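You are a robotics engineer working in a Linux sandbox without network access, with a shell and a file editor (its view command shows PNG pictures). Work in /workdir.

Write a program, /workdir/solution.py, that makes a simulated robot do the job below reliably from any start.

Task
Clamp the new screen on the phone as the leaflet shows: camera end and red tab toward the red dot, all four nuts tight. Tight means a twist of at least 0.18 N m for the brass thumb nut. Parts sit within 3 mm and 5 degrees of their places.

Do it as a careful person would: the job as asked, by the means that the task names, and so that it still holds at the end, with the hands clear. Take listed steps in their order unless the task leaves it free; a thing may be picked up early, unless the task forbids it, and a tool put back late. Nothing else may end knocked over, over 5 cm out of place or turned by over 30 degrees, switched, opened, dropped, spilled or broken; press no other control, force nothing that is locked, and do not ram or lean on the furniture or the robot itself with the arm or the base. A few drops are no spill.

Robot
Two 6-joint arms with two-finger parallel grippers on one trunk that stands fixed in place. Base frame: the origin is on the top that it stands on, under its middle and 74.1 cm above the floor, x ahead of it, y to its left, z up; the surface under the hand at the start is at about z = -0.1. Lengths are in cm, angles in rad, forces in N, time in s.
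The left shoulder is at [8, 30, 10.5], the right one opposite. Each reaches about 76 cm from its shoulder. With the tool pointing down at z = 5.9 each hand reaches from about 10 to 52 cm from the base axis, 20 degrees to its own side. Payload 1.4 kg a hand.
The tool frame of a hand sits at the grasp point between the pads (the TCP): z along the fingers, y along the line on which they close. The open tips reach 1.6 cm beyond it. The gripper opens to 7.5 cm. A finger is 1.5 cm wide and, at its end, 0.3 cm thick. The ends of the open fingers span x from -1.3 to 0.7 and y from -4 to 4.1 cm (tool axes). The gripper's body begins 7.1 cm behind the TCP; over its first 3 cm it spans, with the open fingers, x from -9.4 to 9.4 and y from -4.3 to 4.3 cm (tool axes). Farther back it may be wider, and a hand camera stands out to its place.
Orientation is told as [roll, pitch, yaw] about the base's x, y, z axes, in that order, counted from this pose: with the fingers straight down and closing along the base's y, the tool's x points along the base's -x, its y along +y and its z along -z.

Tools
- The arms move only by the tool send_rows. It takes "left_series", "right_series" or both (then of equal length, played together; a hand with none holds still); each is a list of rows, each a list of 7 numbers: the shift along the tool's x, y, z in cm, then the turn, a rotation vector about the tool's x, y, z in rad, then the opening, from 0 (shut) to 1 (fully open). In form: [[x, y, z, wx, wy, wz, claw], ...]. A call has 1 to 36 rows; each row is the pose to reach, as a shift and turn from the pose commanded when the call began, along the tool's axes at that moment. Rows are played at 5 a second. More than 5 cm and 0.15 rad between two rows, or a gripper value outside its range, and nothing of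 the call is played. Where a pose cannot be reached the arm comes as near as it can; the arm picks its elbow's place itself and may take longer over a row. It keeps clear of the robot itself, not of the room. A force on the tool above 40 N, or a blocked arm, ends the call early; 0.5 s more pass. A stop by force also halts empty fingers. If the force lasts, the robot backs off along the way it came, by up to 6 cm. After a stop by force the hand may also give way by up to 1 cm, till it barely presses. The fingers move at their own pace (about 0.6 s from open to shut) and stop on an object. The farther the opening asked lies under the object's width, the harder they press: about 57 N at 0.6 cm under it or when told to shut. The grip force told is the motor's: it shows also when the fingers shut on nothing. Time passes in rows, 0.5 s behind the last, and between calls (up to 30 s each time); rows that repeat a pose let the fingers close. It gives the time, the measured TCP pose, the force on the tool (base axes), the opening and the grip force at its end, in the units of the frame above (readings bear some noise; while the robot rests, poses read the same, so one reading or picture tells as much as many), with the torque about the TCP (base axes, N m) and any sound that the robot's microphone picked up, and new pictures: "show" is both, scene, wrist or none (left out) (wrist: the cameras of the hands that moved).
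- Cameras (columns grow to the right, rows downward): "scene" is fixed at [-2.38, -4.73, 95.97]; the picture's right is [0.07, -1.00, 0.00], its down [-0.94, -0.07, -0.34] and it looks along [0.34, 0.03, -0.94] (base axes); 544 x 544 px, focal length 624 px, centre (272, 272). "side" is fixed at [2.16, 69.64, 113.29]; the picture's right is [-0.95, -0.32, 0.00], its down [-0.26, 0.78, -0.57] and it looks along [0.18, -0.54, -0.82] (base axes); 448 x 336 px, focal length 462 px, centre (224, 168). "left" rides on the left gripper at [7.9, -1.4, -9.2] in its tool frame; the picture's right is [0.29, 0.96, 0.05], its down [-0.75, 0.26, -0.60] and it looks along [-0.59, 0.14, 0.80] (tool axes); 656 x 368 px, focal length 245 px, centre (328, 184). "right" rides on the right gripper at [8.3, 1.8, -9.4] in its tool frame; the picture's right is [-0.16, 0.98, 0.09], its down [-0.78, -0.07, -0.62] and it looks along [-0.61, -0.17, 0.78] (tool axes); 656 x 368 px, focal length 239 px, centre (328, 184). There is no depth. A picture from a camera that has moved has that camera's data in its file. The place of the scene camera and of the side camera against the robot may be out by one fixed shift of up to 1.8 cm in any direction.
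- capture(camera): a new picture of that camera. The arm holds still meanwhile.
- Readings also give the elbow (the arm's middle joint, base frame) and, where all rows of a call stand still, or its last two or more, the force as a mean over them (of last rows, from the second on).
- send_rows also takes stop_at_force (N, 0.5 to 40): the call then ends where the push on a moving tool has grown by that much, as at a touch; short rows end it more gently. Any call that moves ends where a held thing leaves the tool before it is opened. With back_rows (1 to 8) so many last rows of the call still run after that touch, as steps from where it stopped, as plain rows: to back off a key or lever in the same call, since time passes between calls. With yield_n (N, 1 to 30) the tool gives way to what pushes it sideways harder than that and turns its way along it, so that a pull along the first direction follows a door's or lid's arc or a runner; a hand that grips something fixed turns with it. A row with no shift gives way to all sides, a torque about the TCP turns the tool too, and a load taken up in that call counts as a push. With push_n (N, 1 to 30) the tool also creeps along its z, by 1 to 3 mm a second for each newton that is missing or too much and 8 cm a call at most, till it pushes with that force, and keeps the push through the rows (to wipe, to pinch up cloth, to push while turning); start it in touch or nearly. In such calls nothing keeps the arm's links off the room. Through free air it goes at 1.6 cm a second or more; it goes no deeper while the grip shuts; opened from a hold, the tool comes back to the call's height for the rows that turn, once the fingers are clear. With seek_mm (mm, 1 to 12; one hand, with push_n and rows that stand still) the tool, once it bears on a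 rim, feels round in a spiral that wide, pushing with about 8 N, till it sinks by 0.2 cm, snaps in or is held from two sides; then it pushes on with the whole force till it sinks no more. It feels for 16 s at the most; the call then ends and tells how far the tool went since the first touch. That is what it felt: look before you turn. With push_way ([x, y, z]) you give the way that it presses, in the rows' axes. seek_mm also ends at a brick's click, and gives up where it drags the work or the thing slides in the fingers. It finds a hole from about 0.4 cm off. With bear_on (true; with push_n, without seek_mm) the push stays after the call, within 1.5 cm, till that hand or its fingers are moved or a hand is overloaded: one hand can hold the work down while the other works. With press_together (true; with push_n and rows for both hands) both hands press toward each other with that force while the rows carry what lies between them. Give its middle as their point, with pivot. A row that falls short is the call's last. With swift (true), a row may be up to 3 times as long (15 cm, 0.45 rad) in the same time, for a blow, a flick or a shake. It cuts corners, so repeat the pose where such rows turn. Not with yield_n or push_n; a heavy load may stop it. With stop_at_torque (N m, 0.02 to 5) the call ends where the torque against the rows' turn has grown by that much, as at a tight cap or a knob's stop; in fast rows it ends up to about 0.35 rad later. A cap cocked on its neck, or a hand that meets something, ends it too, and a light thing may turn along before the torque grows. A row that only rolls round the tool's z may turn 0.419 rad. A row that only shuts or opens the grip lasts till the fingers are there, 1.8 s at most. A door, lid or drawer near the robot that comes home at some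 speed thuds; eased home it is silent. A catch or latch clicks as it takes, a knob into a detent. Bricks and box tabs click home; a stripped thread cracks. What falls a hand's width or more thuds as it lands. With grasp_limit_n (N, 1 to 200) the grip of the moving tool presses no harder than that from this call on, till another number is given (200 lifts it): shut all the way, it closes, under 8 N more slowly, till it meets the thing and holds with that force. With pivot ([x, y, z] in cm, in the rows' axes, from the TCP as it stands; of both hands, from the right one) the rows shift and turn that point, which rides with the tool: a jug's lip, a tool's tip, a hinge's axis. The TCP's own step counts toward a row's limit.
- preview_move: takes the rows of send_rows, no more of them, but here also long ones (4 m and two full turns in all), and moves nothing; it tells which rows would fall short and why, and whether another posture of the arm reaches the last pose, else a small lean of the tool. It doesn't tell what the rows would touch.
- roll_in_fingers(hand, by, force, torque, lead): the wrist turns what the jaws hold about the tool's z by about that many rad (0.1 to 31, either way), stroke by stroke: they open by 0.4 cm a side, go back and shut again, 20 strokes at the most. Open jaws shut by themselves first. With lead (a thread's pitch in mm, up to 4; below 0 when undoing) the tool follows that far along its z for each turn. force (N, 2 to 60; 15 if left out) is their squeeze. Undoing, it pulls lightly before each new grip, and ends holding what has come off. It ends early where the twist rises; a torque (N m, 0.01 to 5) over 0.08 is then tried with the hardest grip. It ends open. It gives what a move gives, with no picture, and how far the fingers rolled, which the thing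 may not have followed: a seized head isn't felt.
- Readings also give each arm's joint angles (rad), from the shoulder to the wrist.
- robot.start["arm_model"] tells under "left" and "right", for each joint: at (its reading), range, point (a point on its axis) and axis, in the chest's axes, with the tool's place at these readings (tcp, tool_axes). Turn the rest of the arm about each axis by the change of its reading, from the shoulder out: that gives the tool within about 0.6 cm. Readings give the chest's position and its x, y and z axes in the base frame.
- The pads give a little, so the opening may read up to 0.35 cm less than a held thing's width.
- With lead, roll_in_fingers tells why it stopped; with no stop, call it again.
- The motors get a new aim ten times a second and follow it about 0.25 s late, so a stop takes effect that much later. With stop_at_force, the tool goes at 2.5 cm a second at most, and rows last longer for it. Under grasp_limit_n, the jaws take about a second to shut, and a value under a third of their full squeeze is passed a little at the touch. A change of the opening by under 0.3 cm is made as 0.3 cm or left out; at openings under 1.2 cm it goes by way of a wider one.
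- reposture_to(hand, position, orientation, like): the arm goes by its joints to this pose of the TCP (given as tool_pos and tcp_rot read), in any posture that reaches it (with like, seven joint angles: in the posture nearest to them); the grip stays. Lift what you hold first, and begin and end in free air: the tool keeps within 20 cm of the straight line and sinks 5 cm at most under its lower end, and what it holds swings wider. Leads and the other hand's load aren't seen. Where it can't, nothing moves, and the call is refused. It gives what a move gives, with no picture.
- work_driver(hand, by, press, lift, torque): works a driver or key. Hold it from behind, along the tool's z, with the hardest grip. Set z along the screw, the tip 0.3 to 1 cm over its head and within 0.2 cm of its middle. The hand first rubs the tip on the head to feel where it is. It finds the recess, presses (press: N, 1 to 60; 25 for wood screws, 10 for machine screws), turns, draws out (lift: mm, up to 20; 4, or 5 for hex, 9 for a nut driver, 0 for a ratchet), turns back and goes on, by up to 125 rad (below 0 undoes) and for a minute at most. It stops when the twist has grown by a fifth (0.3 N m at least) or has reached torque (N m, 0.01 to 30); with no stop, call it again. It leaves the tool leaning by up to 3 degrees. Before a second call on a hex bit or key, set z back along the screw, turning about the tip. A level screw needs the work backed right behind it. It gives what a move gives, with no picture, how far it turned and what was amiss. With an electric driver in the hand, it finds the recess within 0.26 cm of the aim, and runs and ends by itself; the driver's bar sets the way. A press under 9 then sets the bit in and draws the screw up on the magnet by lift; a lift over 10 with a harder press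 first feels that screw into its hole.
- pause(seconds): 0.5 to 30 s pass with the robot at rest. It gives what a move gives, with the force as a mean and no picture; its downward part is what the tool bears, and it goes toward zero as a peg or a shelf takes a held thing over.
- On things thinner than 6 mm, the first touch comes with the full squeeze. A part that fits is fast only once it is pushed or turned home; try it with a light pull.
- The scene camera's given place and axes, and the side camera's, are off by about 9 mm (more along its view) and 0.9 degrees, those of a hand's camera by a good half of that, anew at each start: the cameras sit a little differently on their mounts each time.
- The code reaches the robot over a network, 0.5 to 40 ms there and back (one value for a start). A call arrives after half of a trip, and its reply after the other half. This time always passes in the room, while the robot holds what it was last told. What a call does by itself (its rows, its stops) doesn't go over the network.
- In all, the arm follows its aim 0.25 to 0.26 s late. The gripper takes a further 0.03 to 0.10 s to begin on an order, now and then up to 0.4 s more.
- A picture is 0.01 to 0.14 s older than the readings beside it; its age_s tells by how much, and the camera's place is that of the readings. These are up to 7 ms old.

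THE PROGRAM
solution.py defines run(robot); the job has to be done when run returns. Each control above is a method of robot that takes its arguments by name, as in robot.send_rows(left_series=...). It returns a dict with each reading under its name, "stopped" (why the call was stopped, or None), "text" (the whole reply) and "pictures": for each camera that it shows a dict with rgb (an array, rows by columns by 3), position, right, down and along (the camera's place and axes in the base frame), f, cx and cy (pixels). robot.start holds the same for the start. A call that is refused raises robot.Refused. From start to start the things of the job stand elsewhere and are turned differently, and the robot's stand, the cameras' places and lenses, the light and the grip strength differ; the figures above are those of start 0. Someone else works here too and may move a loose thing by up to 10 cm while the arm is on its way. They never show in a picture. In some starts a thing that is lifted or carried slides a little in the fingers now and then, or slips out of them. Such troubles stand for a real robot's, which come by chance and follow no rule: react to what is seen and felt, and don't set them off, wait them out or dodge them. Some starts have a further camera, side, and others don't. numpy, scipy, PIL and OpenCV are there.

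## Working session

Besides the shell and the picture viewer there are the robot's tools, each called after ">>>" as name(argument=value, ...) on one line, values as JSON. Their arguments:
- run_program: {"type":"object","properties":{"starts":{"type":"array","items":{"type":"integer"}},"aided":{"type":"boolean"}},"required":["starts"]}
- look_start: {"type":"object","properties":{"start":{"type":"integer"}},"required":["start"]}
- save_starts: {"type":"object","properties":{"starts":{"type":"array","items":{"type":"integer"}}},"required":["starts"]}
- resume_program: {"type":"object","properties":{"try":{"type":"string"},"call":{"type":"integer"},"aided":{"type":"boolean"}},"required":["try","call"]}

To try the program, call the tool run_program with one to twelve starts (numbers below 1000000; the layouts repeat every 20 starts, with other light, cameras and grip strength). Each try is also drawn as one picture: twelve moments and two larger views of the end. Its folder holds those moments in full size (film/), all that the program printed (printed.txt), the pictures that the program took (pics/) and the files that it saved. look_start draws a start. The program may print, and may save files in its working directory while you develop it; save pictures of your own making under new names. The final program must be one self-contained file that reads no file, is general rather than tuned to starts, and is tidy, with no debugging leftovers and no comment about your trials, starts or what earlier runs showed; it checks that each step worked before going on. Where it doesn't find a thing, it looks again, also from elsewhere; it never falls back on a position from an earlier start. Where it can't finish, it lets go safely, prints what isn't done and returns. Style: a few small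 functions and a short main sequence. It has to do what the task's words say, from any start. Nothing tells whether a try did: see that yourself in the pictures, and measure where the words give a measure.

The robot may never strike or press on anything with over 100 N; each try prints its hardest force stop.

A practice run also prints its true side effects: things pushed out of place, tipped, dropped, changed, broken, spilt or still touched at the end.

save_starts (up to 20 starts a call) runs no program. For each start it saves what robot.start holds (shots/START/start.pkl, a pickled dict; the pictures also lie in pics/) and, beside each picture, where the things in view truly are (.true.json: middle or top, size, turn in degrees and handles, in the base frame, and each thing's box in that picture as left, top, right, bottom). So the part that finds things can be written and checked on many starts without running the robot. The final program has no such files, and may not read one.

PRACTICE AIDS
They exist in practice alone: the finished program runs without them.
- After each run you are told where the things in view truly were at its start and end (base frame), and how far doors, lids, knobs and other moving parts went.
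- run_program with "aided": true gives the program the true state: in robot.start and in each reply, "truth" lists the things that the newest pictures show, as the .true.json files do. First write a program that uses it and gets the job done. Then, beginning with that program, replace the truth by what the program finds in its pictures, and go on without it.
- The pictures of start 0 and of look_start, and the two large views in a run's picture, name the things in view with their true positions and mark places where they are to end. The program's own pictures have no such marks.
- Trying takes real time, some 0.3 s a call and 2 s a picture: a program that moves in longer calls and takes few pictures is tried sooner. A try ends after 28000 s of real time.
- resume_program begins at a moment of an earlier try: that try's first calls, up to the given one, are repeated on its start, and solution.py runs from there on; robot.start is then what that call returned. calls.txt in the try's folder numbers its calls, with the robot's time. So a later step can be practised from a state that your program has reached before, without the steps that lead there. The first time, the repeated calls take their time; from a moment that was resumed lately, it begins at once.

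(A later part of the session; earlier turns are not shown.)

>>> run_program(starts=[41,42,43,45,46,47,48,50,51,52,53,57], aided=true)

```text
start 41: the program crashed; ended at 1101 s after 890 calls; force stops 0; side effects: sp sleeve is still touched; picture: runs/027_start41/film.png
truly, at the start (base frame, cm): press base middle [31.4, 12.2, 2.4], turned -77.0 degrees; screenless phone middle [27.2, 28.8, 1.3], turned -167.0 degrees; red-tabbed screen middle [22.9, 37.0, 1.1], turned 167.0 degrees; orange press pad middle [43.4, 33.6, -0.1], turned -95.0 degrees; press plate middle [45.6, 16.2, 1.1], turned 103.0 degrees; white stop sleeve middle [24.4, -7.0, 0.8], turned -97.0 degrees; white stop sleeve middle [14.6, -1.1, 0.8], turned -116.0 degrees; white stop sleeve middle [30.9, -11.8, 0.8], turned -110.0 degrees; white stop sleeve middle [21.2, 0.8, 0.8], turned -34.0 degrees; brass thumb nut middle [13.3, -22.8, 0.1], turned -146.0 degrees; brass thumb nut middle [15.3, 8.8, 0.1], turned -155.0 degrees; brass thumb nut middle [26.6, -19.6, 0.1], turned -22.0 degrees; brass thumb nut middle [41.3, -6.4, 0.1], turned -29.0 degrees; screen press leaflet middle [62.7, 17.6, 12.1], turned -79.0 degrees; green button middle [28.9, 49.4, -0.1], turned -113.0 degrees; charge gauge middle [23.1, 53.3, 0.8], turned -79.0 degrees
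truly, at the end (base frame, cm): press base middle [31.4, 12.2, 2.4], turned -77.0 degrees; screenless phone middle [31.4, 12.3, 1.9], turned -77.0 degrees; red-tabbed screen middle [31.3, 12.2, 2.3], turned -77.0 degrees; orange press pad middle [31.5, 12.2, 3.0], turned -77.0 degrees; press plate middle [45.6, 16.2, 1.1], turned 103.0 degrees; white stop sleeve middle [34.9, 18.3, 4.9], turned -127.0 degrees; white stop sleeve middle [34.9, 18.3, 2.2], turned -140.0 degrees; white stop sleeve middle [27.8, 6.1, 2.2], turned -2.0 degrees; white stop sleeve middle [17.8, 33.0, 2.4], turned -44.0 degrees; brass thumb nut middle [13.3, -22.8, 0.1], turned -146.0 degrees; brass thumb nut middle [15.2, 8.8, 0.1], turned -155.0 degrees; brass thumb nut middle [26.6, -19.6, 0.1], turned -22.0 degrees; brass thumb nut middle [41.3, -6.4, 0.1], turned -29.0 degrees; corner guard middle [11.1, 50.7, 0.4], turned -90.0 degrees; green button middle [28.9, 49.4, -0.1], turned -113.0 degrees; charge gauge middle [23.1, 53.3, 0.8], turned -79.0 degrees
Trying again: the left arm was stopped (stopped in row 6 (left hand): the held thing left the tool; the commanded pose is now the measured one).
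Trying again: the left arm was stopped (stopped in row 11 (left hand): the held thing left the tool; the commanded pose is now the measured one).
Trying again: the phone is not where it was.
Trying again: the sleeve does not lie in its seat.
Trying again: the sleeve does not lie in its seat.
Trying again: the sleeve does not go in.
Trying again: the sleeve does not go in.
Trying again: the sleeve does not go in.
Trying again: the sleeve does not go in.
Trying again: the sleeve does not go in.
Trying again: the sleeve does not go in.
Traceback (most recent call last):
  File "solution.py", line 1217, in run
    persist(room, bring, kind)
    ~~~~~~~^^^^^^^^^^^^^^^^^^^
  File "solution.py", line 1198, in persist
    recover(room)
    ~~~~~~~^^^^^^
  File "solution.py", line 1185, in recover
    lay_down(room, arm, arm.load.origin)
    ~~~~~~~~^^^^^^^^^^^^^^^^^^^^^^^^^^^^
  File "solution.py", line 1033, in lay_down
    gap = arm.lower(raised(tool, -1))
  File "solution.py", line 613, in lower
    self.creep(raised(target, max(gaps[-1] - 0.4, -0.1)))
    ~~~~~~~~~~^^^^^^^^^^^^^^^^^^^^^^^^^^^^^^^^^^^^^^^^^^^
  File "solution.py", line 570, in creep
    self.nudge(step, 1 + int(norm(miss[:3]) / 0.5 + norm(miss[3:]) / 0.08))
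    ~~~~~~~~~~^^^^^^^^^^^^^^^^^^^^^^^^^^^^^^^^^^^^^^^^^^^^^^^^^^^^^^^^^^^^^
  File "solution.py", line 565, in nudge
    self.send([self.joints + lead + way * abs(step) * min(1, k / rows) for k in range(1, rows + 2)])
    ~~~~~~~~~^^^^^^^^^^^^^^^^^^^^^^^^^^^^^^^^^^^^^^^^^^^^^^^^^^^^^^^^^^^^^^^^^^^^^^^^^^^^^^^^^^^^^^^
  File "solution.py", line 526, in send
    trace_move(self)  #DEV
    ~~~~~~~~~~^^^^^^
  File "solution.py", line 1233, in trace_move
    if TR['t'] > TR.get('cap', 2600): raise SystemError('dev time cap')
                                      ^^^^^^^^^^^^^^^^^^^^^^^^^^^^^^^^^
SystemError: dev time cap

start 42: the program ran to its end; ended at 919 s after 776 calls; force stops 0; side effects: none; picture: runs/027_start42/film.png
truly, at the start (base frame, cm): press base middle [22.5, 12.9, 2.3], turned 6.0 degrees; screenless phone middle [33.2, 26.7, 1.0], turned 163.0 degrees; red-tabbed screen middle [32.8, 39.0, 0.8], turned -178.0 degrees; orange press pad middle [46.8, 29.2, -0.3], turned -94.0 degrees; press plate middle [43.4, 7.3, 0.9], turned -92.0 degrees; white stop sleeve middle [30.8, -0.5, 0.6], turned 125.0 degrees; white stop sleeve middle [26.7, -15.9, 0.6], turned -115.0 degrees; white stop sleeve middle [39.1, -21.2, 0.6], turned -179.0 degrees; white stop sleeve middle [22.3, -3.2, 0.6], turned -42.0 degrees; brass thumb nut middle [15.8, -20.6, -0.1], turned 10.0 degrees; brass thumb nut middle [38.2, -9.8, -0.1], turned 55.0 degrees; brass thumb nut middle [45.8, -8.6, -0.1], turned 93.0 degrees; brass thumb nut middle [52.0, -15.0, -0.1], turned 40.0 degrees; charge gauge middle [36.3, 54.1, 0.5], turned -95.0 degrees; torch block middle [40.4, 55.8, -0.1], turned -162.0 degrees; screen press leaflet middle [62.7,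 9.3, 12.4], turned -95.0 degrees
truly, at the end (base frame, cm): press base middle [22.5, 12.9, 2.3], turned 6.0 degrees; screenless phone middle [22.5, 12.9, 1.7], turned 6.0 degrees; red-tabbed screen middle [22.6, 12.9, 2.2], turned 6.0 degrees; orange press pad middle [22.5, 13.0, 2.9], turned -174.0 degrees; press plate middle [43.4, 7.3, 0.9], turned -92.0 degrees; white stop sleeve middle [31.0, -0.5, 0.6], turned 113.0 degrees; white stop sleeve middle [17.7, 7.4, 2.1], turned -21.0 degrees; white stop sleeve middle [39.1, -21.2, 0.6], turned -179.0 degrees; white stop sleeve middle [17.7, 7.4, 4.9], turned -121.0 degrees; brass thumb nut middle [15.8, -20.6, -0.1], turned 10.0 degrees; brass thumb nut middle [38.2, -9.8, -0.1], turned 55.0 degrees; brass thumb nut middle [45.8, -8.6, -0.1], turned 93.0 degrees; brass thumb nut middle [52.0, -15.0, -0.1], turned 40.0 degrees; corner guard middle [30.7, 51.7, 0.2], turned -89.0 degrees; corner guard middle [29.1, 58.2, 0.2], turned -130.0 degrees; corner guard middle [24.4, 62.2, 0.2], turned -68.0 degrees
Trying again: the sleeve does not lie in its seat.
Trying again: the sleeve does not lie in its seat.
Trying again: the sleeve does not go in.
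Trying again: the sleeve does not go in.
Trying again: the sleeve does not go in.
Trying again: the sleeve does not go in.
Trying again: the sleeve does not go in.
Trying again: the sleeve does not go in.
Not done: the sleeve does not go in.

start 43: the program ran to its end; ended at 919 s after 632 calls; force stops 0; side effects: none; picture: runs/027_start43/film.png
truly, at the start (base frame, cm): press base middle [26.0, 5.3, 2.8], turned 3.0 degrees; screenless phone middle [31.1, 18.4, 1.6], turned 167.0 degrees; red-tabbed screen middle [31.8, 27.7, 1.4], turned 178.0 degrees; orange press pad middle [41.6, 29.5, 0.3], turned -89.0 degrees; press plate middle [44.8, 3.3, 1.4], turned -88.0 degrees; white stop sleeve middle [44.4, -7.7, 1.1], turned 171.0 degrees; white stop sleeve middle [42.9, 14.9, 1.1], turned 130.0 degrees; white stop sleeve middle [25.5, -16.9, 1.1], turned -153.0 degrees; white stop sleeve middle [39.0, -23.2, 1.1], turned -105.0 degrees; brass thumb nut middle [12.0, -17.7, 0.4], turned 29.0 degrees; brass thumb nut middle [20.2, 16.1, 0.4], turned 121.0 degrees; brass thumb nut middle [32.7, -7.5, 0.4], turned 79.0 degrees; brass thumb nut middle [26.5, -6.4, 0.4], turned -107.0 degrees; green button middle [37.0, 45.4, 0.2], turned -40.0 degrees; torch block middle [44.3, 45.2, 0.5], turned 149.0 degrees; charge gauge middle [32.1, 45.9, 1.1], turned -91.0 degrees
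truly, at the end (base frame, cm): press base middle [26.0, 5.3, 2.8], turned 3.0 degrees; screenless phone middle [25.9, 5.3, 2.3], turned 3.0 degrees; red-tabbed screen middle [26.0, 5.2, 2.8], turned 3.0 degrees; orange press pad middle [25.9, 5.3, 3.4], turned 3.0 degrees; press plate middle [26.0, 5.3, 5.7], turned 3.0 degrees; white stop sleeve middle [31.6, 0.6, 2.6], turned -128.0 degrees; white stop sleeve middle [20.9, 0.1, 2.6], turned 137.0 degrees; white stop sleeve middle [31.1, 10.4, 2.6], turned 34.0 degrees; brass thumb nut middle [20.8, 0.0, 6.4], turned -42.0 degrees; brass thumb nut middle [20.3, 9.9, 6.4], turned -62.0 degrees; brass thumb nut middle [31.6, 0.6, 6.4], turned 3.0 degrees; brass thumb nut middle [31.1, 10.5, 6.4], turned 134.0 degrees; corner guard middle [26.7, 49.2, 0.7], turned -60.0 degrees; corner guard middle [27.4, 43.6, 0.7], turned -47.0 degrees; charge gauge middle [32.1, 45.9, 1.1], turned -91.0 degrees; charging board middle [32.3, 57.0, 1.6], turned -91.0 degrees
Trying again: the nut does not go in.
Trying again: the nut does not go in.
The screen is clamped and all four nuts are tight.

start 45: the program ran to its end; ended at 628 s after 474 calls; force stops 0; side effects: none; picture: runs/027_start45/film.png
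truly, at the start (base frame, cm): press base middle [24.9, 3.8, 2.2], turned 16.0 degrees; screenless phone middle [24.4, 22.9, 1.2], turned -178.0 degrees; red-tabbed screen middle [20.0, 30.7, 1.0], turned -163.0 degrees; orange press pad middle [35.2, 30.2, -0.1], turned -67.0 degrees; press plate middle [42.8, 6.2, 1.0], turned -78.0 degrees; white stop sleeve middle [25.7, -28.3, 0.7], turned -138.0 degrees; white stop sleeve middle [40.4, 17.7, 0.7], turned -92.0 degrees; white stop sleeve middle [39.6, -15.4, 0.7], turned -94.0 degrees; white stop sleeve middle [48.3, -18.2, 0.7], turned 38.0 degrees; brass thumb nut middle [40.5, -22.7, 0.0], turned -53.0 degrees; brass thumb nut middle [19.7, -11.9, 0.0], turned 107.0 degrees; brass thumb nut middle [12.2, -4.1, 0.0], turned 113.0 degrees; brass thumb nut middle [31.0, -4.6, 0.0], turned -174.0 degrees; screen press leaflet middle [59.0, 12.8, 11.7], turned -79.0 degrees; green button middle [25.3, 48.0, -0.2], turned -60.0 degrees; charge gauge middle [20.2, 46.8, 0.7], turned -78.0 degrees
truly, at the end (base frame, cm): press base middle [25.0, 3.8, 2.2], turned 16.0 degrees; screenless phone middle [25.0, 3.8, 1.7], turned 16.0 degrees; red-tabbed screen middle [25.0, 3.8, 2.2], turned 15.0 degrees; orange press pad middle [24.9, 3.8, 2.8], turned 16.0 degrees; press plate middle [25.0, 3.9, 5.0], turned 16.0 degrees; white stop sleeve middle [21.5, -2.0, 2.1], turned -144.0 degrees; white stop sleeve middle [28.5, 9.6, 2.1], turned 172.0 degrees; white stop sleeve middle [18.9, 6.9, 2.1], turned -124.0 degrees; white stop sleeve middle [31.1, 0.8, 2.1], turned 8.0 degrees; brass thumb nut middle [31.1, 0.7, 5.6], turned -121.0 degrees; brass thumb nut middle [21.4, -2.0, 5.6], turned 23.0 degrees; brass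 thumb nut middle [28.6, 9.6, 5.6], turned 28.0 degrees; brass thumb nut middle [18.9, 6.9, 5.6], turned 78.0 degrees; charge gauge middle [20.2, 46.8, 0.7], turned -78.0 degrees; green button middle [25.3, 48.0, -0.2], turned -60.0 degrees; torch block middle [26.2, 52.2, 0.2], turned 161.0 degrees
The screen is clamped and all four nuts are tight.

start 46: the program crashed; ended at 1101 s after 770 calls; force stops 0; side effects: sp nut is still touched; picture: runs/027_start46/film.png
truly, at the start (base frame, cm): press base middle [28.2, 2.4, 2.4], turned -107.0 degrees; screenless phone middle [51.3, 25.6, -0.3], turned -101.0 degrees; red-tabbed screen middle [33.4, 30.3, 1.0], turned 171.0 degrees; orange press pad middle [32.2, 21.3, 1.4], turned 179.0 degrees; press plate middle [44.2, 2.1, 1.1], turned -103.0 degrees; white stop sleeve middle [10.3, -13.0, 0.7], turned 29.0 degrees; white stop sleeve middle [55.3, -25.1, 0.7], turned -69.0 degrees; white stop sleeve middle [23.9, -18.7, 0.7], turned -136.0 degrees; white stop sleeve middle [26.0, -11.7, 0.7], turned -13.0 degrees; brass thumb nut middle [21.1, -16.1, 0.1], turned 178.0 degrees; brass thumb nut middle [11.9, 8.1, 0.1], turned 130.0 degrees; brass thumb nut middle [15.2, -0.6, 0.1], turned 72.0 degrees; brass thumb nut middle [27.5, -23.1, 0.1], turned -47.0 degrees; green button middle [47.2, 39.6, -0.2], turned -80.0 degrees; charge gauge middle [39.3, 44.7, 0.7], turned -103.0 degrees; corner guard middle [29.1, 40.0, 0.4], turned -108.0 degrees
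truly, at the end (base frame, cm): press base middle [28.2, 2.4, 2.4], turned -107.0 degrees; screenless phone middle [28.2, 2.5, 1.9], turned -107.0 degrees; red-tabbed screen middle [28.2, 2.4, 2.4], turned -107.0 degrees; orange press pad middle [28.2, 2.5, 3.0], turned 74.0 degrees; press plate middle [28.3, 2.3, 5.4], turned -107.0 degrees; white stop sleeve middle [31.3, -4.1, 2.2], turned -87.0 degrees; white stop sleeve middle [21.9, -1.3, 2.2], turned 24.0 degrees; white stop sleeve middle [25.1, 8.9, 2.2], turned -39.0 degrees; brass thumb nut middle [18.4, 11.9, 6.1], turned -18.0 degrees; brass thumb nut middle [11.9, 8.1, 0.1], turned 130.0 degrees; brass thumb nut middle [31.4, -4.1, 6.0], turned -98.0 degrees; brass thumb nut middle [22.0, -1.3, 5.9], turned -128.0 degrees; corner guard middle [29.1, 40.0, 0.4], turned -108.0 degrees; charge gauge middle [39.3, 44.7, 0.7], turned -103.0 degrees; green button middle [47.2, 39.6, -0.2], turned -80.0 degrees; screen press leaflet middle [61.9, 0.5, 12.4], turned -104.0 degrees
Trying again: the left arm was stopped (stopped in row 11 (left hand): the held thing left the tool; the commanded pose is now the measured one).
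Trying again: the screen does not go in.
Trying again: the left arm was stopped (out of reach).
Trying again: the plate is not held well.
Trying again: the left arm was stopped (out of reach).
Trying again: the nut does not go in.
Traceback (most recent call last):
  File "solution.py", line 1217, in run
    persist(room, bring, kind)
    ~~~~~~~^^^^^^^^^^^^^^^^^^^
  File "solution.py", line 1201, in persist
    if step(room, *arguments):
       ~~~~^^^^^^^^^^^^^^^^^^
  File "solution.py", line 1107, in bring
    released = put_in(room, arm, move)
  File "solution.py", line 1075, in put_in
    if start_thread(room, arm, move.seat) if kind is NUT else sink(room, arm, entry):
       ~~~~~~~~~~~~^^^^^^^^^^^^^^^^^^^^^^
  File "solution.py", line 1125, in start_thread
    arm.move(*(tool_at(middle, yaw) for yaw in yaws))
    ~~~~~~~~^^^^^^^^^^^^^^^^^^^^^^^^^^^^^^^^^^^^^^^^^
  File "solution.py", line 559, in move
    self.send(aims + aims[-1:])
    ~~~~~~~~~^^^^^^^^^^^^^^^^^^
  File "solution.py", line 526, in send
    trace_move(self)  #DEV
    ~~~~~~~~~~^^^^^^
  File "solution.py", line 1233, in trace_move
    if TR['t'] > TR.get('cap', 2600): raise SystemError('dev time cap')
                                      ^^^^^^^^^^^^^^^^^^^^^^^^^^^^^^^^^
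SystemError: dev time cap

start 47: the program ran to its end; ended at 543 s after 408 calls; force stops 0; side effects: none; picture: runs/027_start47/film.png
truly, at the start (base frame, cm): press base middle [29.5, -9.8, 2.4], turned 162.0 degrees; screenless phone middle [35.2, 19.0, 1.3], turned 157.0 degrees; red-tabbed screen middle [32.3, 30.0, 1.1], turned 179.0 degrees; orange press pad middle [48.2, 26.5, -0.1], turned -101.0 degrees; press plate middle [45.9, 2.5, 1.1], turned -100.0 degrees; white stop sleeve middle [23.8, -23.1, 0.8], turned -166.0 degrees; white stop sleeve middle [30.8, 3.5, 0.8], turned 14.0 degrees; white stop sleeve middle [21.6, 14.8, 0.8], turned -146.0 degrees; white stop sleeve middle [52.3, 13.6, 0.8], turned 144.0 degrees; brass thumb nut middle [41.9, -16.6, 0.1], turned 92.0 degrees; brass thumb nut middle [18.9, -25.8, 0.1], turned -142.0 degrees; brass thumb nut middle [37.8, -28.6, 0.1], turned 179.0 degrees; brass thumb nut middle [39.3, -21.6, 0.1], turned -39.0 degrees; charge gauge middle [36.9, 46.0, 0.8], turned -95.0 degrees; corner guard middle [32.5, 44.9, 0.5], turned -120.0 degrees; green button middle [49.6, 44.1, -0.1], turned -100.0 degrees
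truly, at the end (base frame, cm): press base middle [29.5, -9.8, 2.4], turned 162.0 degrees; screenless phone middle [29.5, -9.8, 1.8], turned 162.0 degrees; red-tabbed screen middle [29.5, -9.7, 2.3], turned 162.0 degrees; orange press pad middle [29.5, -9.9, 3.0], turned 161.0 degrees; press plate middle [29.4, -9.7, 5.2], turned -18.0 degrees; white stop sleeve middle [32.9, -15.9, 2.2], turned 131.0 degrees; white stop sleeve middle [35.8, -6.9, 2.2], turned -66.0 degrees; white stop sleeve middle [23.1, -12.7, 2.2], turned 106.0 degrees; white stop sleeve middle [26.1, -3.6, 2.2], turned -70.0 degrees; brass thumb nut middle [26.1, -3.7, 5.9], turned 1.0 degrees; brass thumb nut middle [23.1, -12.7, 5.9], turned 173.0 degrees; brass thumb nut middle [35.8, -6.9, 5.9], turned 92.0 degrees; brass thumb nut middle [32.9, -15.9, 5.9], turned -114.0 degrees; corner guard middle [32.5, 44.9, 0.5], turned -120.0 degrees; charge gauge middle [36.9, 46.0, 0.8], turned -95.0 degrees; green button middle [49.6, 44.1, -0.1], turned -100.0 degrees
Trying again: the plate is not where it was.
The screen is clamped and all four nuts are tight.

start 48: the program crashed; ended at 1101 s after 799 calls; force stops 0; side effects: none; picture: runs/027_start48/film.png
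truly, at the start (base frame, cm): press base middle [30.7, -4.3, 2.6], turned 94.0 degrees; screenless phone middle [27.1, 13.4, 1.6], turned -179.0 degrees; red-tabbed screen middle [28.3, 23.0, 1.4], turned -164.0 degrees; orange press pad middle [42.7, 19.4, 0.3], turned -85.0 degrees; press plate middle [43.7, 3.0, 1.3], turned -85.0 degrees; white stop sleeve middle [30.7, -28.7, 1.0], turned -103.0 degrees; white stop sleeve middle [10.6, 1.1, 1.0], turned -141.0 degrees; white stop sleeve middle [18.6, -13.8, 1.0], turned 56.0 degrees; white stop sleeve middle [29.9, -18.9, 1.0], turned -158.0 degrees; brass thumb nut middle [48.2, -25.2, 0.4], turned -89.0 degrees; brass thumb nut middle [13.0, -37.0, 0.4], turned 31.0 degrees; brass thumb nut middle [33.0, -39.1, 0.4], turned 7.0 degrees; brass thumb nut middle [31.8, -23.1, 0.4], turned -96.0 degrees; green button middle [37.2, 33.7, 0.3], turned -33.0 degrees; torch block middle [37.7, 39.2, 0.6], turned -152.0 degrees; charge gauge middle [26.2, 37.7, 1.2], turned -84.0 degrees
truly, at the end (base frame, cm): press base middle [30.7, -4.4, 2.6], turned 94.0 degrees; screenless phone middle [30.7, -4.3, 2.0], turned 94.0 degrees; red-tabbed screen middle [30.7, -4.4, 2.5], turned 94.0 degrees; orange press pad middle [30.6, -4.2, 3.1], turned -86.0 degrees; press plate middle [30.6, -4.3, 5.1], turned -86.0 degrees; white stop sleeve middle [34.7, 0.8, 2.4], turned 160.0 degrees; white stop sleeve middle [26.0, 0.1, 2.4], turned -72.0 degrees; white stop sleeve middle [26.7, -9.4, 2.4], turned -43.0 degrees; white stop sleeve middle [35.4, -8.8, 2.4], turned -43.0 degrees; brass thumb nut middle [35.4, -8.8, 5.7], turned -105.0 degrees; brass thumb nut middle [13.0, -37.0, 0.4], turned 31.0 degrees; brass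 thumb nut middle [26.7, -9.4, 5.7], turned -62.0 degrees; brass thumb nut middle [26.0, 0.1, 5.7], turned -174.0 degrees; charging board middle [25.1, 49.0, 1.7], turned -84.0 degrees; corner guard middle [18.4, 42.3, 0.8], turned -85.0 degrees; corner guard middle [21.4, 39.2, 0.8], turned -91.0 degrees
Trying again: the sleeve does not lie in its seat.
Trying again: the sleeve does not lie in its seat.
Trying again: no nut is to be seen.
Trying again: no nut is to be seen.
Trying again: no nut is to be seen.
Traceback (most recent call last):
  File "solution.py", line 1217, in run
    persist(room, bring, kind)
    ~~~~~~~^^^^^^^^^^^^^^^^^^^
  File "solution.py", line 1201, in persist
    if step(room, *arguments):
       ~~~~^^^^^^^^^^^^^^^^^^
  File "solution.py", line 1097, in bring
    move = plan(room, kind, find(room, kind))
                            ~~~~^^^^^^^^^^^^
  File "solution.py", line 812, in find
    for photo, *area in views(room):
                        ~~~~~^^^^^^
  File "solution.py", line 805, in views
    travel(room, arm, tool)
    ~~~~~~^^^^^^^^^^^^^^^^^
  File "solution.py", line 771, in travel
    park(room, room.arms[arm is room.arms[0]])
    ~~~~^^^^^^^^^^^^^^^^^^^^^^^^^^^^^^^^^^^^^^
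  File "solution.py", line 791, in park
    travel(room, arm, arm.berth)
    ~~~~~~^^^^^^^^^^^^^^^^^^^^^^
  File "solution.py", line 785, in travel
    arm.move(first, *detour, last, goal)
    ~~~~~~~~^^^^^^^^^^^^^^^^^^^^^^^^^^^^
  File "solution.py", line 559, in move
    self.send(aims + aims[-1:])
    ~~~~~~~~~^^^^^^^^^^^^^^^^^^
  File "solution.py", line 526, in send
    trace_move(self)  #DEV
    ~~~~~~~~~~^^^^^^
  File "solution.py", line 1233, in trace_move
    if TR['t'] > TR.get('cap', 2600): raise SystemError('dev time cap')
                                      ^^^^^^^^^^^^^^^^^^^^^^^^^^^^^^^^^
SystemError: dev time cap

start 50: the program ran to its end; ended at 672 s after 502 calls; force stops 0; side effects: none; picture: runs/027_start50/film.png
truly, at the start (base frame, cm): press base middle [25.0, -4.6, 3.0], turned -104.0 degrees; screenless phone middle [29.4, 11.2, 1.8], turned 164.0 degrees; red-tabbed screen middle [29.9, 21.7, 1.6], turned 171.0 degrees; orange press pad middle [40.4, 14.9, 0.5], turned -98.0 degrees; press plate middle [39.2, -11.8, 1.7], turned -104.0 degrees; white stop sleeve middle [15.4, -32.7, 1.3], turned 5.0 degrees; white stop sleeve middle [36.9, -33.6, 1.3], turned 31.0 degrees; white stop sleeve middle [28.2, -24.9, 1.3], turned 56.0 degrees; white stop sleeve middle [13.7, -0.3, 1.3], turned -3.0 degrees; brass thumb nut middle [2.9, -15.9, 0.7], turned -145.0 degrees; brass thumb nut middle [7.2, -9.1, 0.7], turned -58.0 degrees; brass thumb nut middle [18.7, -36.6, 0.7], turned 7.0 degrees; brass thumb nut middle [38.1, 2.4, 0.7], turned 4.0 degrees; charge gauge middle [35.1, 36.7, 1.4], turned -102.0 degrees; green button middle [48.7, 34.6, 0.4], turned -73.0 degrees; corner guard middle [29.6, 34.4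, 1.0], turned -141.0 degrees
truly, at the end (base frame, cm): press base middle [25.0, -4.6, 3.0], turned -103.0 degrees; screenless phone middle [25.0, -4.6, 2.5], turned -103.0 degrees; red-tabbed screen middle [25.0, -4.5, 3.0], turned -103.0 degrees; orange press pad middle [25.0, -4.7, 3.6], turned -103.0 degrees; press plate middle [25.0, -4.6, 5.9], turned -103.0 degrees; white stop sleeve middle [30.9, -0.5, 2.8], turned 49.0 degrees; white stop sleeve middle [28.5, -10.9, 2.8], turned 113.0 degrees; white stop sleeve middle [21.5, 1.6, 2.8], turned 28.0 degrees; white stop sleeve middle [19.1, -8.6, 2.8], turned 71.0 degrees; brass thumb nut middle [19.0, -8.6, 6.5], turned 8.0 degrees; brass thumb nut middle [28.5, -10.8, 6.5], turned -145.0 degrees; brass thumb nut middle [31.0, -0.5, 6.5], turned 6.0 degrees; brass thumb nut middle [21.5, 1.7, 6.5], turned -108.0 degrees; charging board middle [37.4, 48.1, 1.9], turned -102.0 degrees; corner guard middle [29.6, 34.4, 1.0], turned -141.0 degrees; charge gauge middle [35.1, 36.7, 1.4], turned -102.0 degrees
Trying again: the right arm was stopped (stopped in row 4 (right hand): the held thing left the tool; the commanded pose is now the measured one).
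The screen is clamped and all four nuts are tight.

start 51: the program crashed; ended at 1101 s after 753 calls; force stops 0; side effects: sp nut is still touched; picture: runs/027_start51/film.png
truly, at the start (base frame, cm): press base middle [23.0, -10.5, 2.2], turned -12.0 degrees; screenless phone middle [30.4, 11.1, 1.0], turned 167.0 degrees; red-tabbed screen middle [32.5, 18.7, 0.8], turned 173.0 degrees; orange press pad middle [48.0, 14.4, -0.3], turned -95.0 degrees; press plate middle [44.3, -5.9, 0.8], turned 84.0 degrees; white stop sleeve middle [39.4, -19.7, 0.5], turned 82.0 degrees; white stop sleeve middle [3.7, -15.4, 0.5], turned 46.0 degrees; white stop sleeve middle [36.2, -26.9, 0.5], turned -46.0 degrees; white stop sleeve middle [16.7, 4.9, 0.5], turned 141.0 degrees; brass thumb nut middle [36.4, -22.8, -0.2], turned -82.0 degrees; brass thumb nut middle [30.1, -26.3, -0.2], turned -172.0 degrees; brass thumb nut middle [31.2, -37.2, -0.2], turned 167.0 degrees; brass thumb nut middle [24.6, -27.7, -0.2], turned -152.0 degrees; charge gauge middle [34.8, 34.8, 0.6], turned -96.0 degrees; green button middle [48.2, 32.1, -0.4], turned -98.0 degrees; red fuse middle [35.4, 40.7, 0.6], turned -96.0 degrees
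truly, at the end (base frame, cm): press base middle [23.0, -10.5, 2.2], turned -12.0 degrees; screenless phone middle [23.1, -10.6, 1.6], turned -12.0 degrees; red-tabbed screen middle [23.1, -10.6, 2.1], turned -12.0 degrees; orange press pad middle [23.0, -10.5, 2.8], turned -11.0 degrees; press plate middle [23.1, -10.6, 5.0], turned -12.0 degrees; white stop sleeve middle [16.9, -14.1, 2.0], turned 29.0 degrees; white stop sleeve middle [18.8, -4.6, 2.0], turned 155.0 degrees; white stop sleeve middle [27.2, -16.4, 2.0], turned 32.0 degrees; white stop sleeve middle [29.2, -6.9, 2.0], turned 19.0 degrees; brass thumb nut middle [18.9, -4.7, 5.5], turned 19.0 degrees; brass thumb nut middle [29.2, -6.9, 5.5], turned 119.0 degrees; brass thumb nut middle [19.1, -4.9, 6.9], turned -77.0 degrees; brass thumb nut middle [16.8, -14.2, 5.5], turned 140.0 degrees; corner guard middle [26.2, 47.0, 0.1], turned -59.0 degrees; corner guard middle [29.0, 55.2, 0.1], turned -47.0 degrees; corner guard middle [31.7, 38.9, 0.1], turned -75.0 degrees
Trying again: the right arm was stopped (stopped in row 5 (right hand): the held thing left the tool; the commanded pose is now the measured one).
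Trying again: the nut does not lie in its seat.
Trying again: the nut does not go in.
Trying again: the nut does not go in.
Trying again: the right arm was stopped (stopped in row 13 (right hand): the held thing left the tool; the commanded pose is now the measured one).
Traceback (most recent call last):
  File "solution.py", line 1217, in run
    persist(room, bring, kind)
    ~~~~~~~^^^^^^^^^^^^^^^^^^^
  File "solution.py", line 1201, in persist
    if step(room, *arguments):
       ~~~~^^^^^^^^^^^^^^^^^^
  File "solution.py", line 1107, in bring
    released = put_in(room, arm, move)
  File "solution.py", line 1075, in put_in
    if start_thread(room, arm, move.seat) if kind is NUT else sink(room, arm, entry):
       ~~~~~~~~~~~~^^^^^^^^^^^^^^^^^^^^^^
  File "solution.py", line 1125, in start_thread
    arm.move(*(tool_at(middle, yaw) for yaw in yaws))
    ~~~~~~~~^^^^^^^^^^^^^^^^^^^^^^^^^^^^^^^^^^^^^^^^^
  File "solution.py", line 559, in move
    self.send(aims + aims[-1:])
    ~~~~~~~~~^^^^^^^^^^^^^^^^^^
  File "solution.py", line 526, in send
    trace_move(self)  #DEV
    ~~~~~~~~~~^^^^^^
  File "solution.py", line 1233, in trace_move
    if TR['t'] > TR.get('cap', 2600): raise SystemError('dev time cap')
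                                      ^^^^^^^^^^^^^^^^^^^^^^^^^^^^^^^^^
SystemError: dev time cap

start 52: the program ran to its end; ended at 676 s after 513 calls; force stops 0; side effects: none; picture: runs/027_start52/film.png
truly, at the start (base frame, cm): press base middle [22.1, -10.2, 2.6], turned -75.0 degrees; screenless phone middle [28.7, 21.4, 1.6], turned 170.0 degrees; red-tabbed screen middle [28.7, 30.8, 1.3], turned 173.0 degrees; orange press pad middle [45.2, 26.5, 0.2], turned -110.0 degrees; press plate middle [43.0, 4.3, 1.3], turned -90.0 degrees; white stop sleeve middle [8.9, -17.1, 1.0], turned -138.0 degrees; white stop sleeve middle [31.4, -6.5, 1.0], turned -106.0 degrees; white stop sleeve middle [30.8, 13.0, 1.0], turned 153.0 degrees; white stop sleeve middle [36.2, 14.5, 1.0], turned -35.0 degrees; brass thumb nut middle [13.0, -23.3, 0.4], turned -21.0 degrees; brass thumb nut middle [45.1, -30.0, 0.4], turned -138.0 degrees; brass thumb nut middle [17.4, -27.8, 0.4], turned 125.0 degrees; brass thumb nut middle [33.0, -23.8, 0.4], turned -43.0 degrees; green button middle [37.1, 41.1, 0.2], turned -102.0 degrees; charge gauge middle [29.7, 45.9, 1.1], turned -89.0 degrees; torch block middle [40.2, 51.0, 0.5], turned -137.0 degrees
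truly, at the end (base frame, cm): press base middle [22.1, -10.3, 2.6], turned -75.0 degrees; screenless phone middle [22.1, -10.2, 2.1], turned -75.0 degrees; red-tabbed screen middle [22.1, -10.3, 2.5], turned -75.0 degrees; orange press pad middle [22.2, -10.2, 3.2], turned 105.0 degrees; press plate middle [22.0, -10.2, 5.3], turned -75.0 degrees; white stop sleeve middle [27.8, -13.8, 2.4], turned 151.0 degrees; white stop sleeve middle [19.0, -16.2, 2.4], turned 176.0 degrees; white stop sleeve middle [16.3, -6.6, 2.4], turned 178.0 degrees; white stop sleeve middle [25.3, -4.2, 2.4], turned -131.0 degrees; brass thumb nut middle [16.4, -6.6, 5.8], turned 147.0 degrees; brass thumb nut middle [25.3, -4.2, 5.8], turned 135.0 degrees; brass thumb nut middle [27.9, -13.9, 5.8], turned 74.0 degrees; brass thumb nut middle [19.0, -16.3, 5.8], turned -142.0 degrees; corner guard middle [20.4, 42.1, 0.7], turned -128.0 degrees; green button middle [37.1, 41.1, 0.2], turned -102.0 degrees
Trying again: the right arm was stopped (out of reach).
Trying again: the nut is not where it was.
Trying again: the right arm was stopped (stopped in row 1 (right hand): the held thing left the tool; the commanded pose is now the measured one).
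The screen is clamped and all four nuts are tight.

start 53: the program ran to its end; ended at 516 s after 394 calls; force stops 0; side effects: none; picture: runs/027_start53/film.png
truly, at the start (base frame, cm): press base middle [19.8, -4.0, 2.0], turned -174.0 degrees; screenless phone middle [19.0, 22.7, 1.1], turned -162.0 degrees; red-tabbed screen middle [20.9, 31.5, 0.9], turned -173.0 degrees; orange press pad middle [31.1, 26.5, -0.3], turned -91.0 degrees; press plate middle [37.2, 9.6, 0.8], turned -87.0 degrees; white stop sleeve middle [33.8, -22.6, 0.5], turned 49.0 degrees; white stop sleeve middle [40.2, -16.7, 0.5], turned 117.0 degrees; white stop sleeve middle [20.5, -26.1, 0.5], turned -65.0 degrees; white stop sleeve middle [40.0, -10.9, 0.5], turned -45.0 degrees; brass thumb nut middle [11.5, -19.3, -0.1], turned 36.0 degrees; brass thumb nut middle [24.1, -20.3, -0.1], turned -178.0 degrees; brass thumb nut middle [32.9, -12.3, -0.1], turned -55.0 degrees; brass thumb nut middle [16.6, -25.5, -0.1], turned 170.0 degrees; screen press leaflet middle [54.8, 5.4, 11.8], turned -86.0 degrees; corner guard middle [14.6, 46.3, 0.2], turned -125.0 degrees; corner guard middle [8.8, 46.5, 0.2], turned -37.0 degrees
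truly, at the end (base frame, cm): press base middle [19.8, -3.9, 2.0], turned -174.0 degrees; screenless phone middle [19.8, -4.0, 1.5], turned -174.0 degrees; red-tabbed screen middle [19.7, -3.9, 1.9], turned -174.0 degrees; orange press pad middle [19.8, -4.1, 2.5], turned 6.0 degrees; press plate middle [19.7, -3.9, 4.5], turned 6.0 degrees; white stop sleeve middle [23.9, 0.9, 1.8], turned 165.0 degrees; white stop sleeve middle [24.9, -7.7, 1.8], turned 12.0 degrees; white stop sleeve middle [15.5, -8.8, 1.8], turned -57.0 degrees; white stop sleeve middle [14.6, -0.2, 1.8], turned -128.0 degrees; brass thumb nut middle [24.0, 0.9, 5.1], turned -41.0 degrees; brass thumb nut middle [24.9, -7.7, 5.1], turned 88.0 degrees; brass thumb nut middle [14.6, -0.1, 5.1], turned -114.0 degrees; brass thumb nut middle [15.6, -8.8, 5.1], turned 146.0 degrees; charge gauge middle [20.7, 46.9, 0.7], turned -87.0 degrees; torch block middle [24.1, 51.1, 0.0], turned 162.0 degrees; corner guard middle [8.8, 46.5, 0.2], turned -37.0 degrees
The screen is clamped and all four nuts are tight.

start 57: the program ran to its end; ended at 542 s after 421 calls; force stops 0; side effects: none; picture: runs/027_start57/film.png
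truly, at the start (base frame, cm): press base middle [17.2, -2.1, 2.1], turned 14.0 degrees; screenless phone middle [27.9, 13.2, 1.0], turned 179.0 degrees; red-tabbed screen middle [26.5, 23.5, 0.7], turned -176.0 degrees; orange press pad middle [40.7, 17.3, -0.4], turned -80.0 degrees; press plate middle [39.8, -1.1, 0.8], turned -52.0 degrees; white stop sleeve middle [13.7, -21.7, 0.5], turned 74.0 degrees; white stop sleeve middle [35.4, -15.7, 0.5], turned -49.0 degrees; white stop sleeve middle [25.7, -33.5, 0.5], turned -175.0 degrees; white stop sleeve middle [18.8, -19.0, 0.5], turned 19.0 degrees; brass thumb nut middle [25.7, -24.2, -0.2], turned 142.0 degrees; brass thumb nut middle [32.0, -20.3, -0.2], turned 110.0 degrees; brass thumb nut middle [47.3, -28.9, -0.2], turned -77.0 degrees; brass thumb nut middle [41.7, -24.2, -0.2], turned -100.0 degrees; green button middle [35.1, 33.6, -0.4], turned -43.0 degrees; charge gauge middle [25.5, 39.4, 0.5], turned -83.0 degrees; torch block middle [32.0, 48.5, -0.1], turned 161.0 degrees
truly, at the end (base frame, cm): press base middle [17.2, -2.1, 2.1], turned 14.0 degrees; screenless phone middle [17.2, -2.1, 1.5], turned 14.0 degrees; red-tabbed screen middle [17.2, -2.0, 2.0], turned 14.0 degrees; orange press pad middle [17.4, -2.2, 2.7], turned 14.0 degrees; press plate middle [17.3, -2.2, 4.9], turned -166.0 degrees; white stop sleeve middle [21.2, 3.8, 1.9], turned 71.0 degrees; white stop sleeve middle [11.1, 1.3, 1.9], turned 54.0 degrees; white stop sleeve middle [23.3, -5.4, 1.9], turned 163.0 degrees; white stop sleeve middle [13.3, -8.0, 1.9], turned 144.0 degrees; brass thumb nut middle [11.1, 1.3, 5.4], turned 150.0 degrees; brass thumb nut middle [13.3, -7.9, 5.4], turned 30.0 degrees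; brass thumb nut middle [21.1, 3.8, 5.4], turned -114.0 degrees; brass thumb nut middle [23.4, -5.5, 5.4], turned -176.0 degrees; corner guard middle [18.1, 46.5, 0.1], turned -77.0 degrees; charging board middle [24.1, 50.8, 1.0], turned -83.0 degrees; corner guard middle [17.5, 54.6, 0.1], turned -130.0 degrees
The screen is clamped and all four nuts are tight.
```

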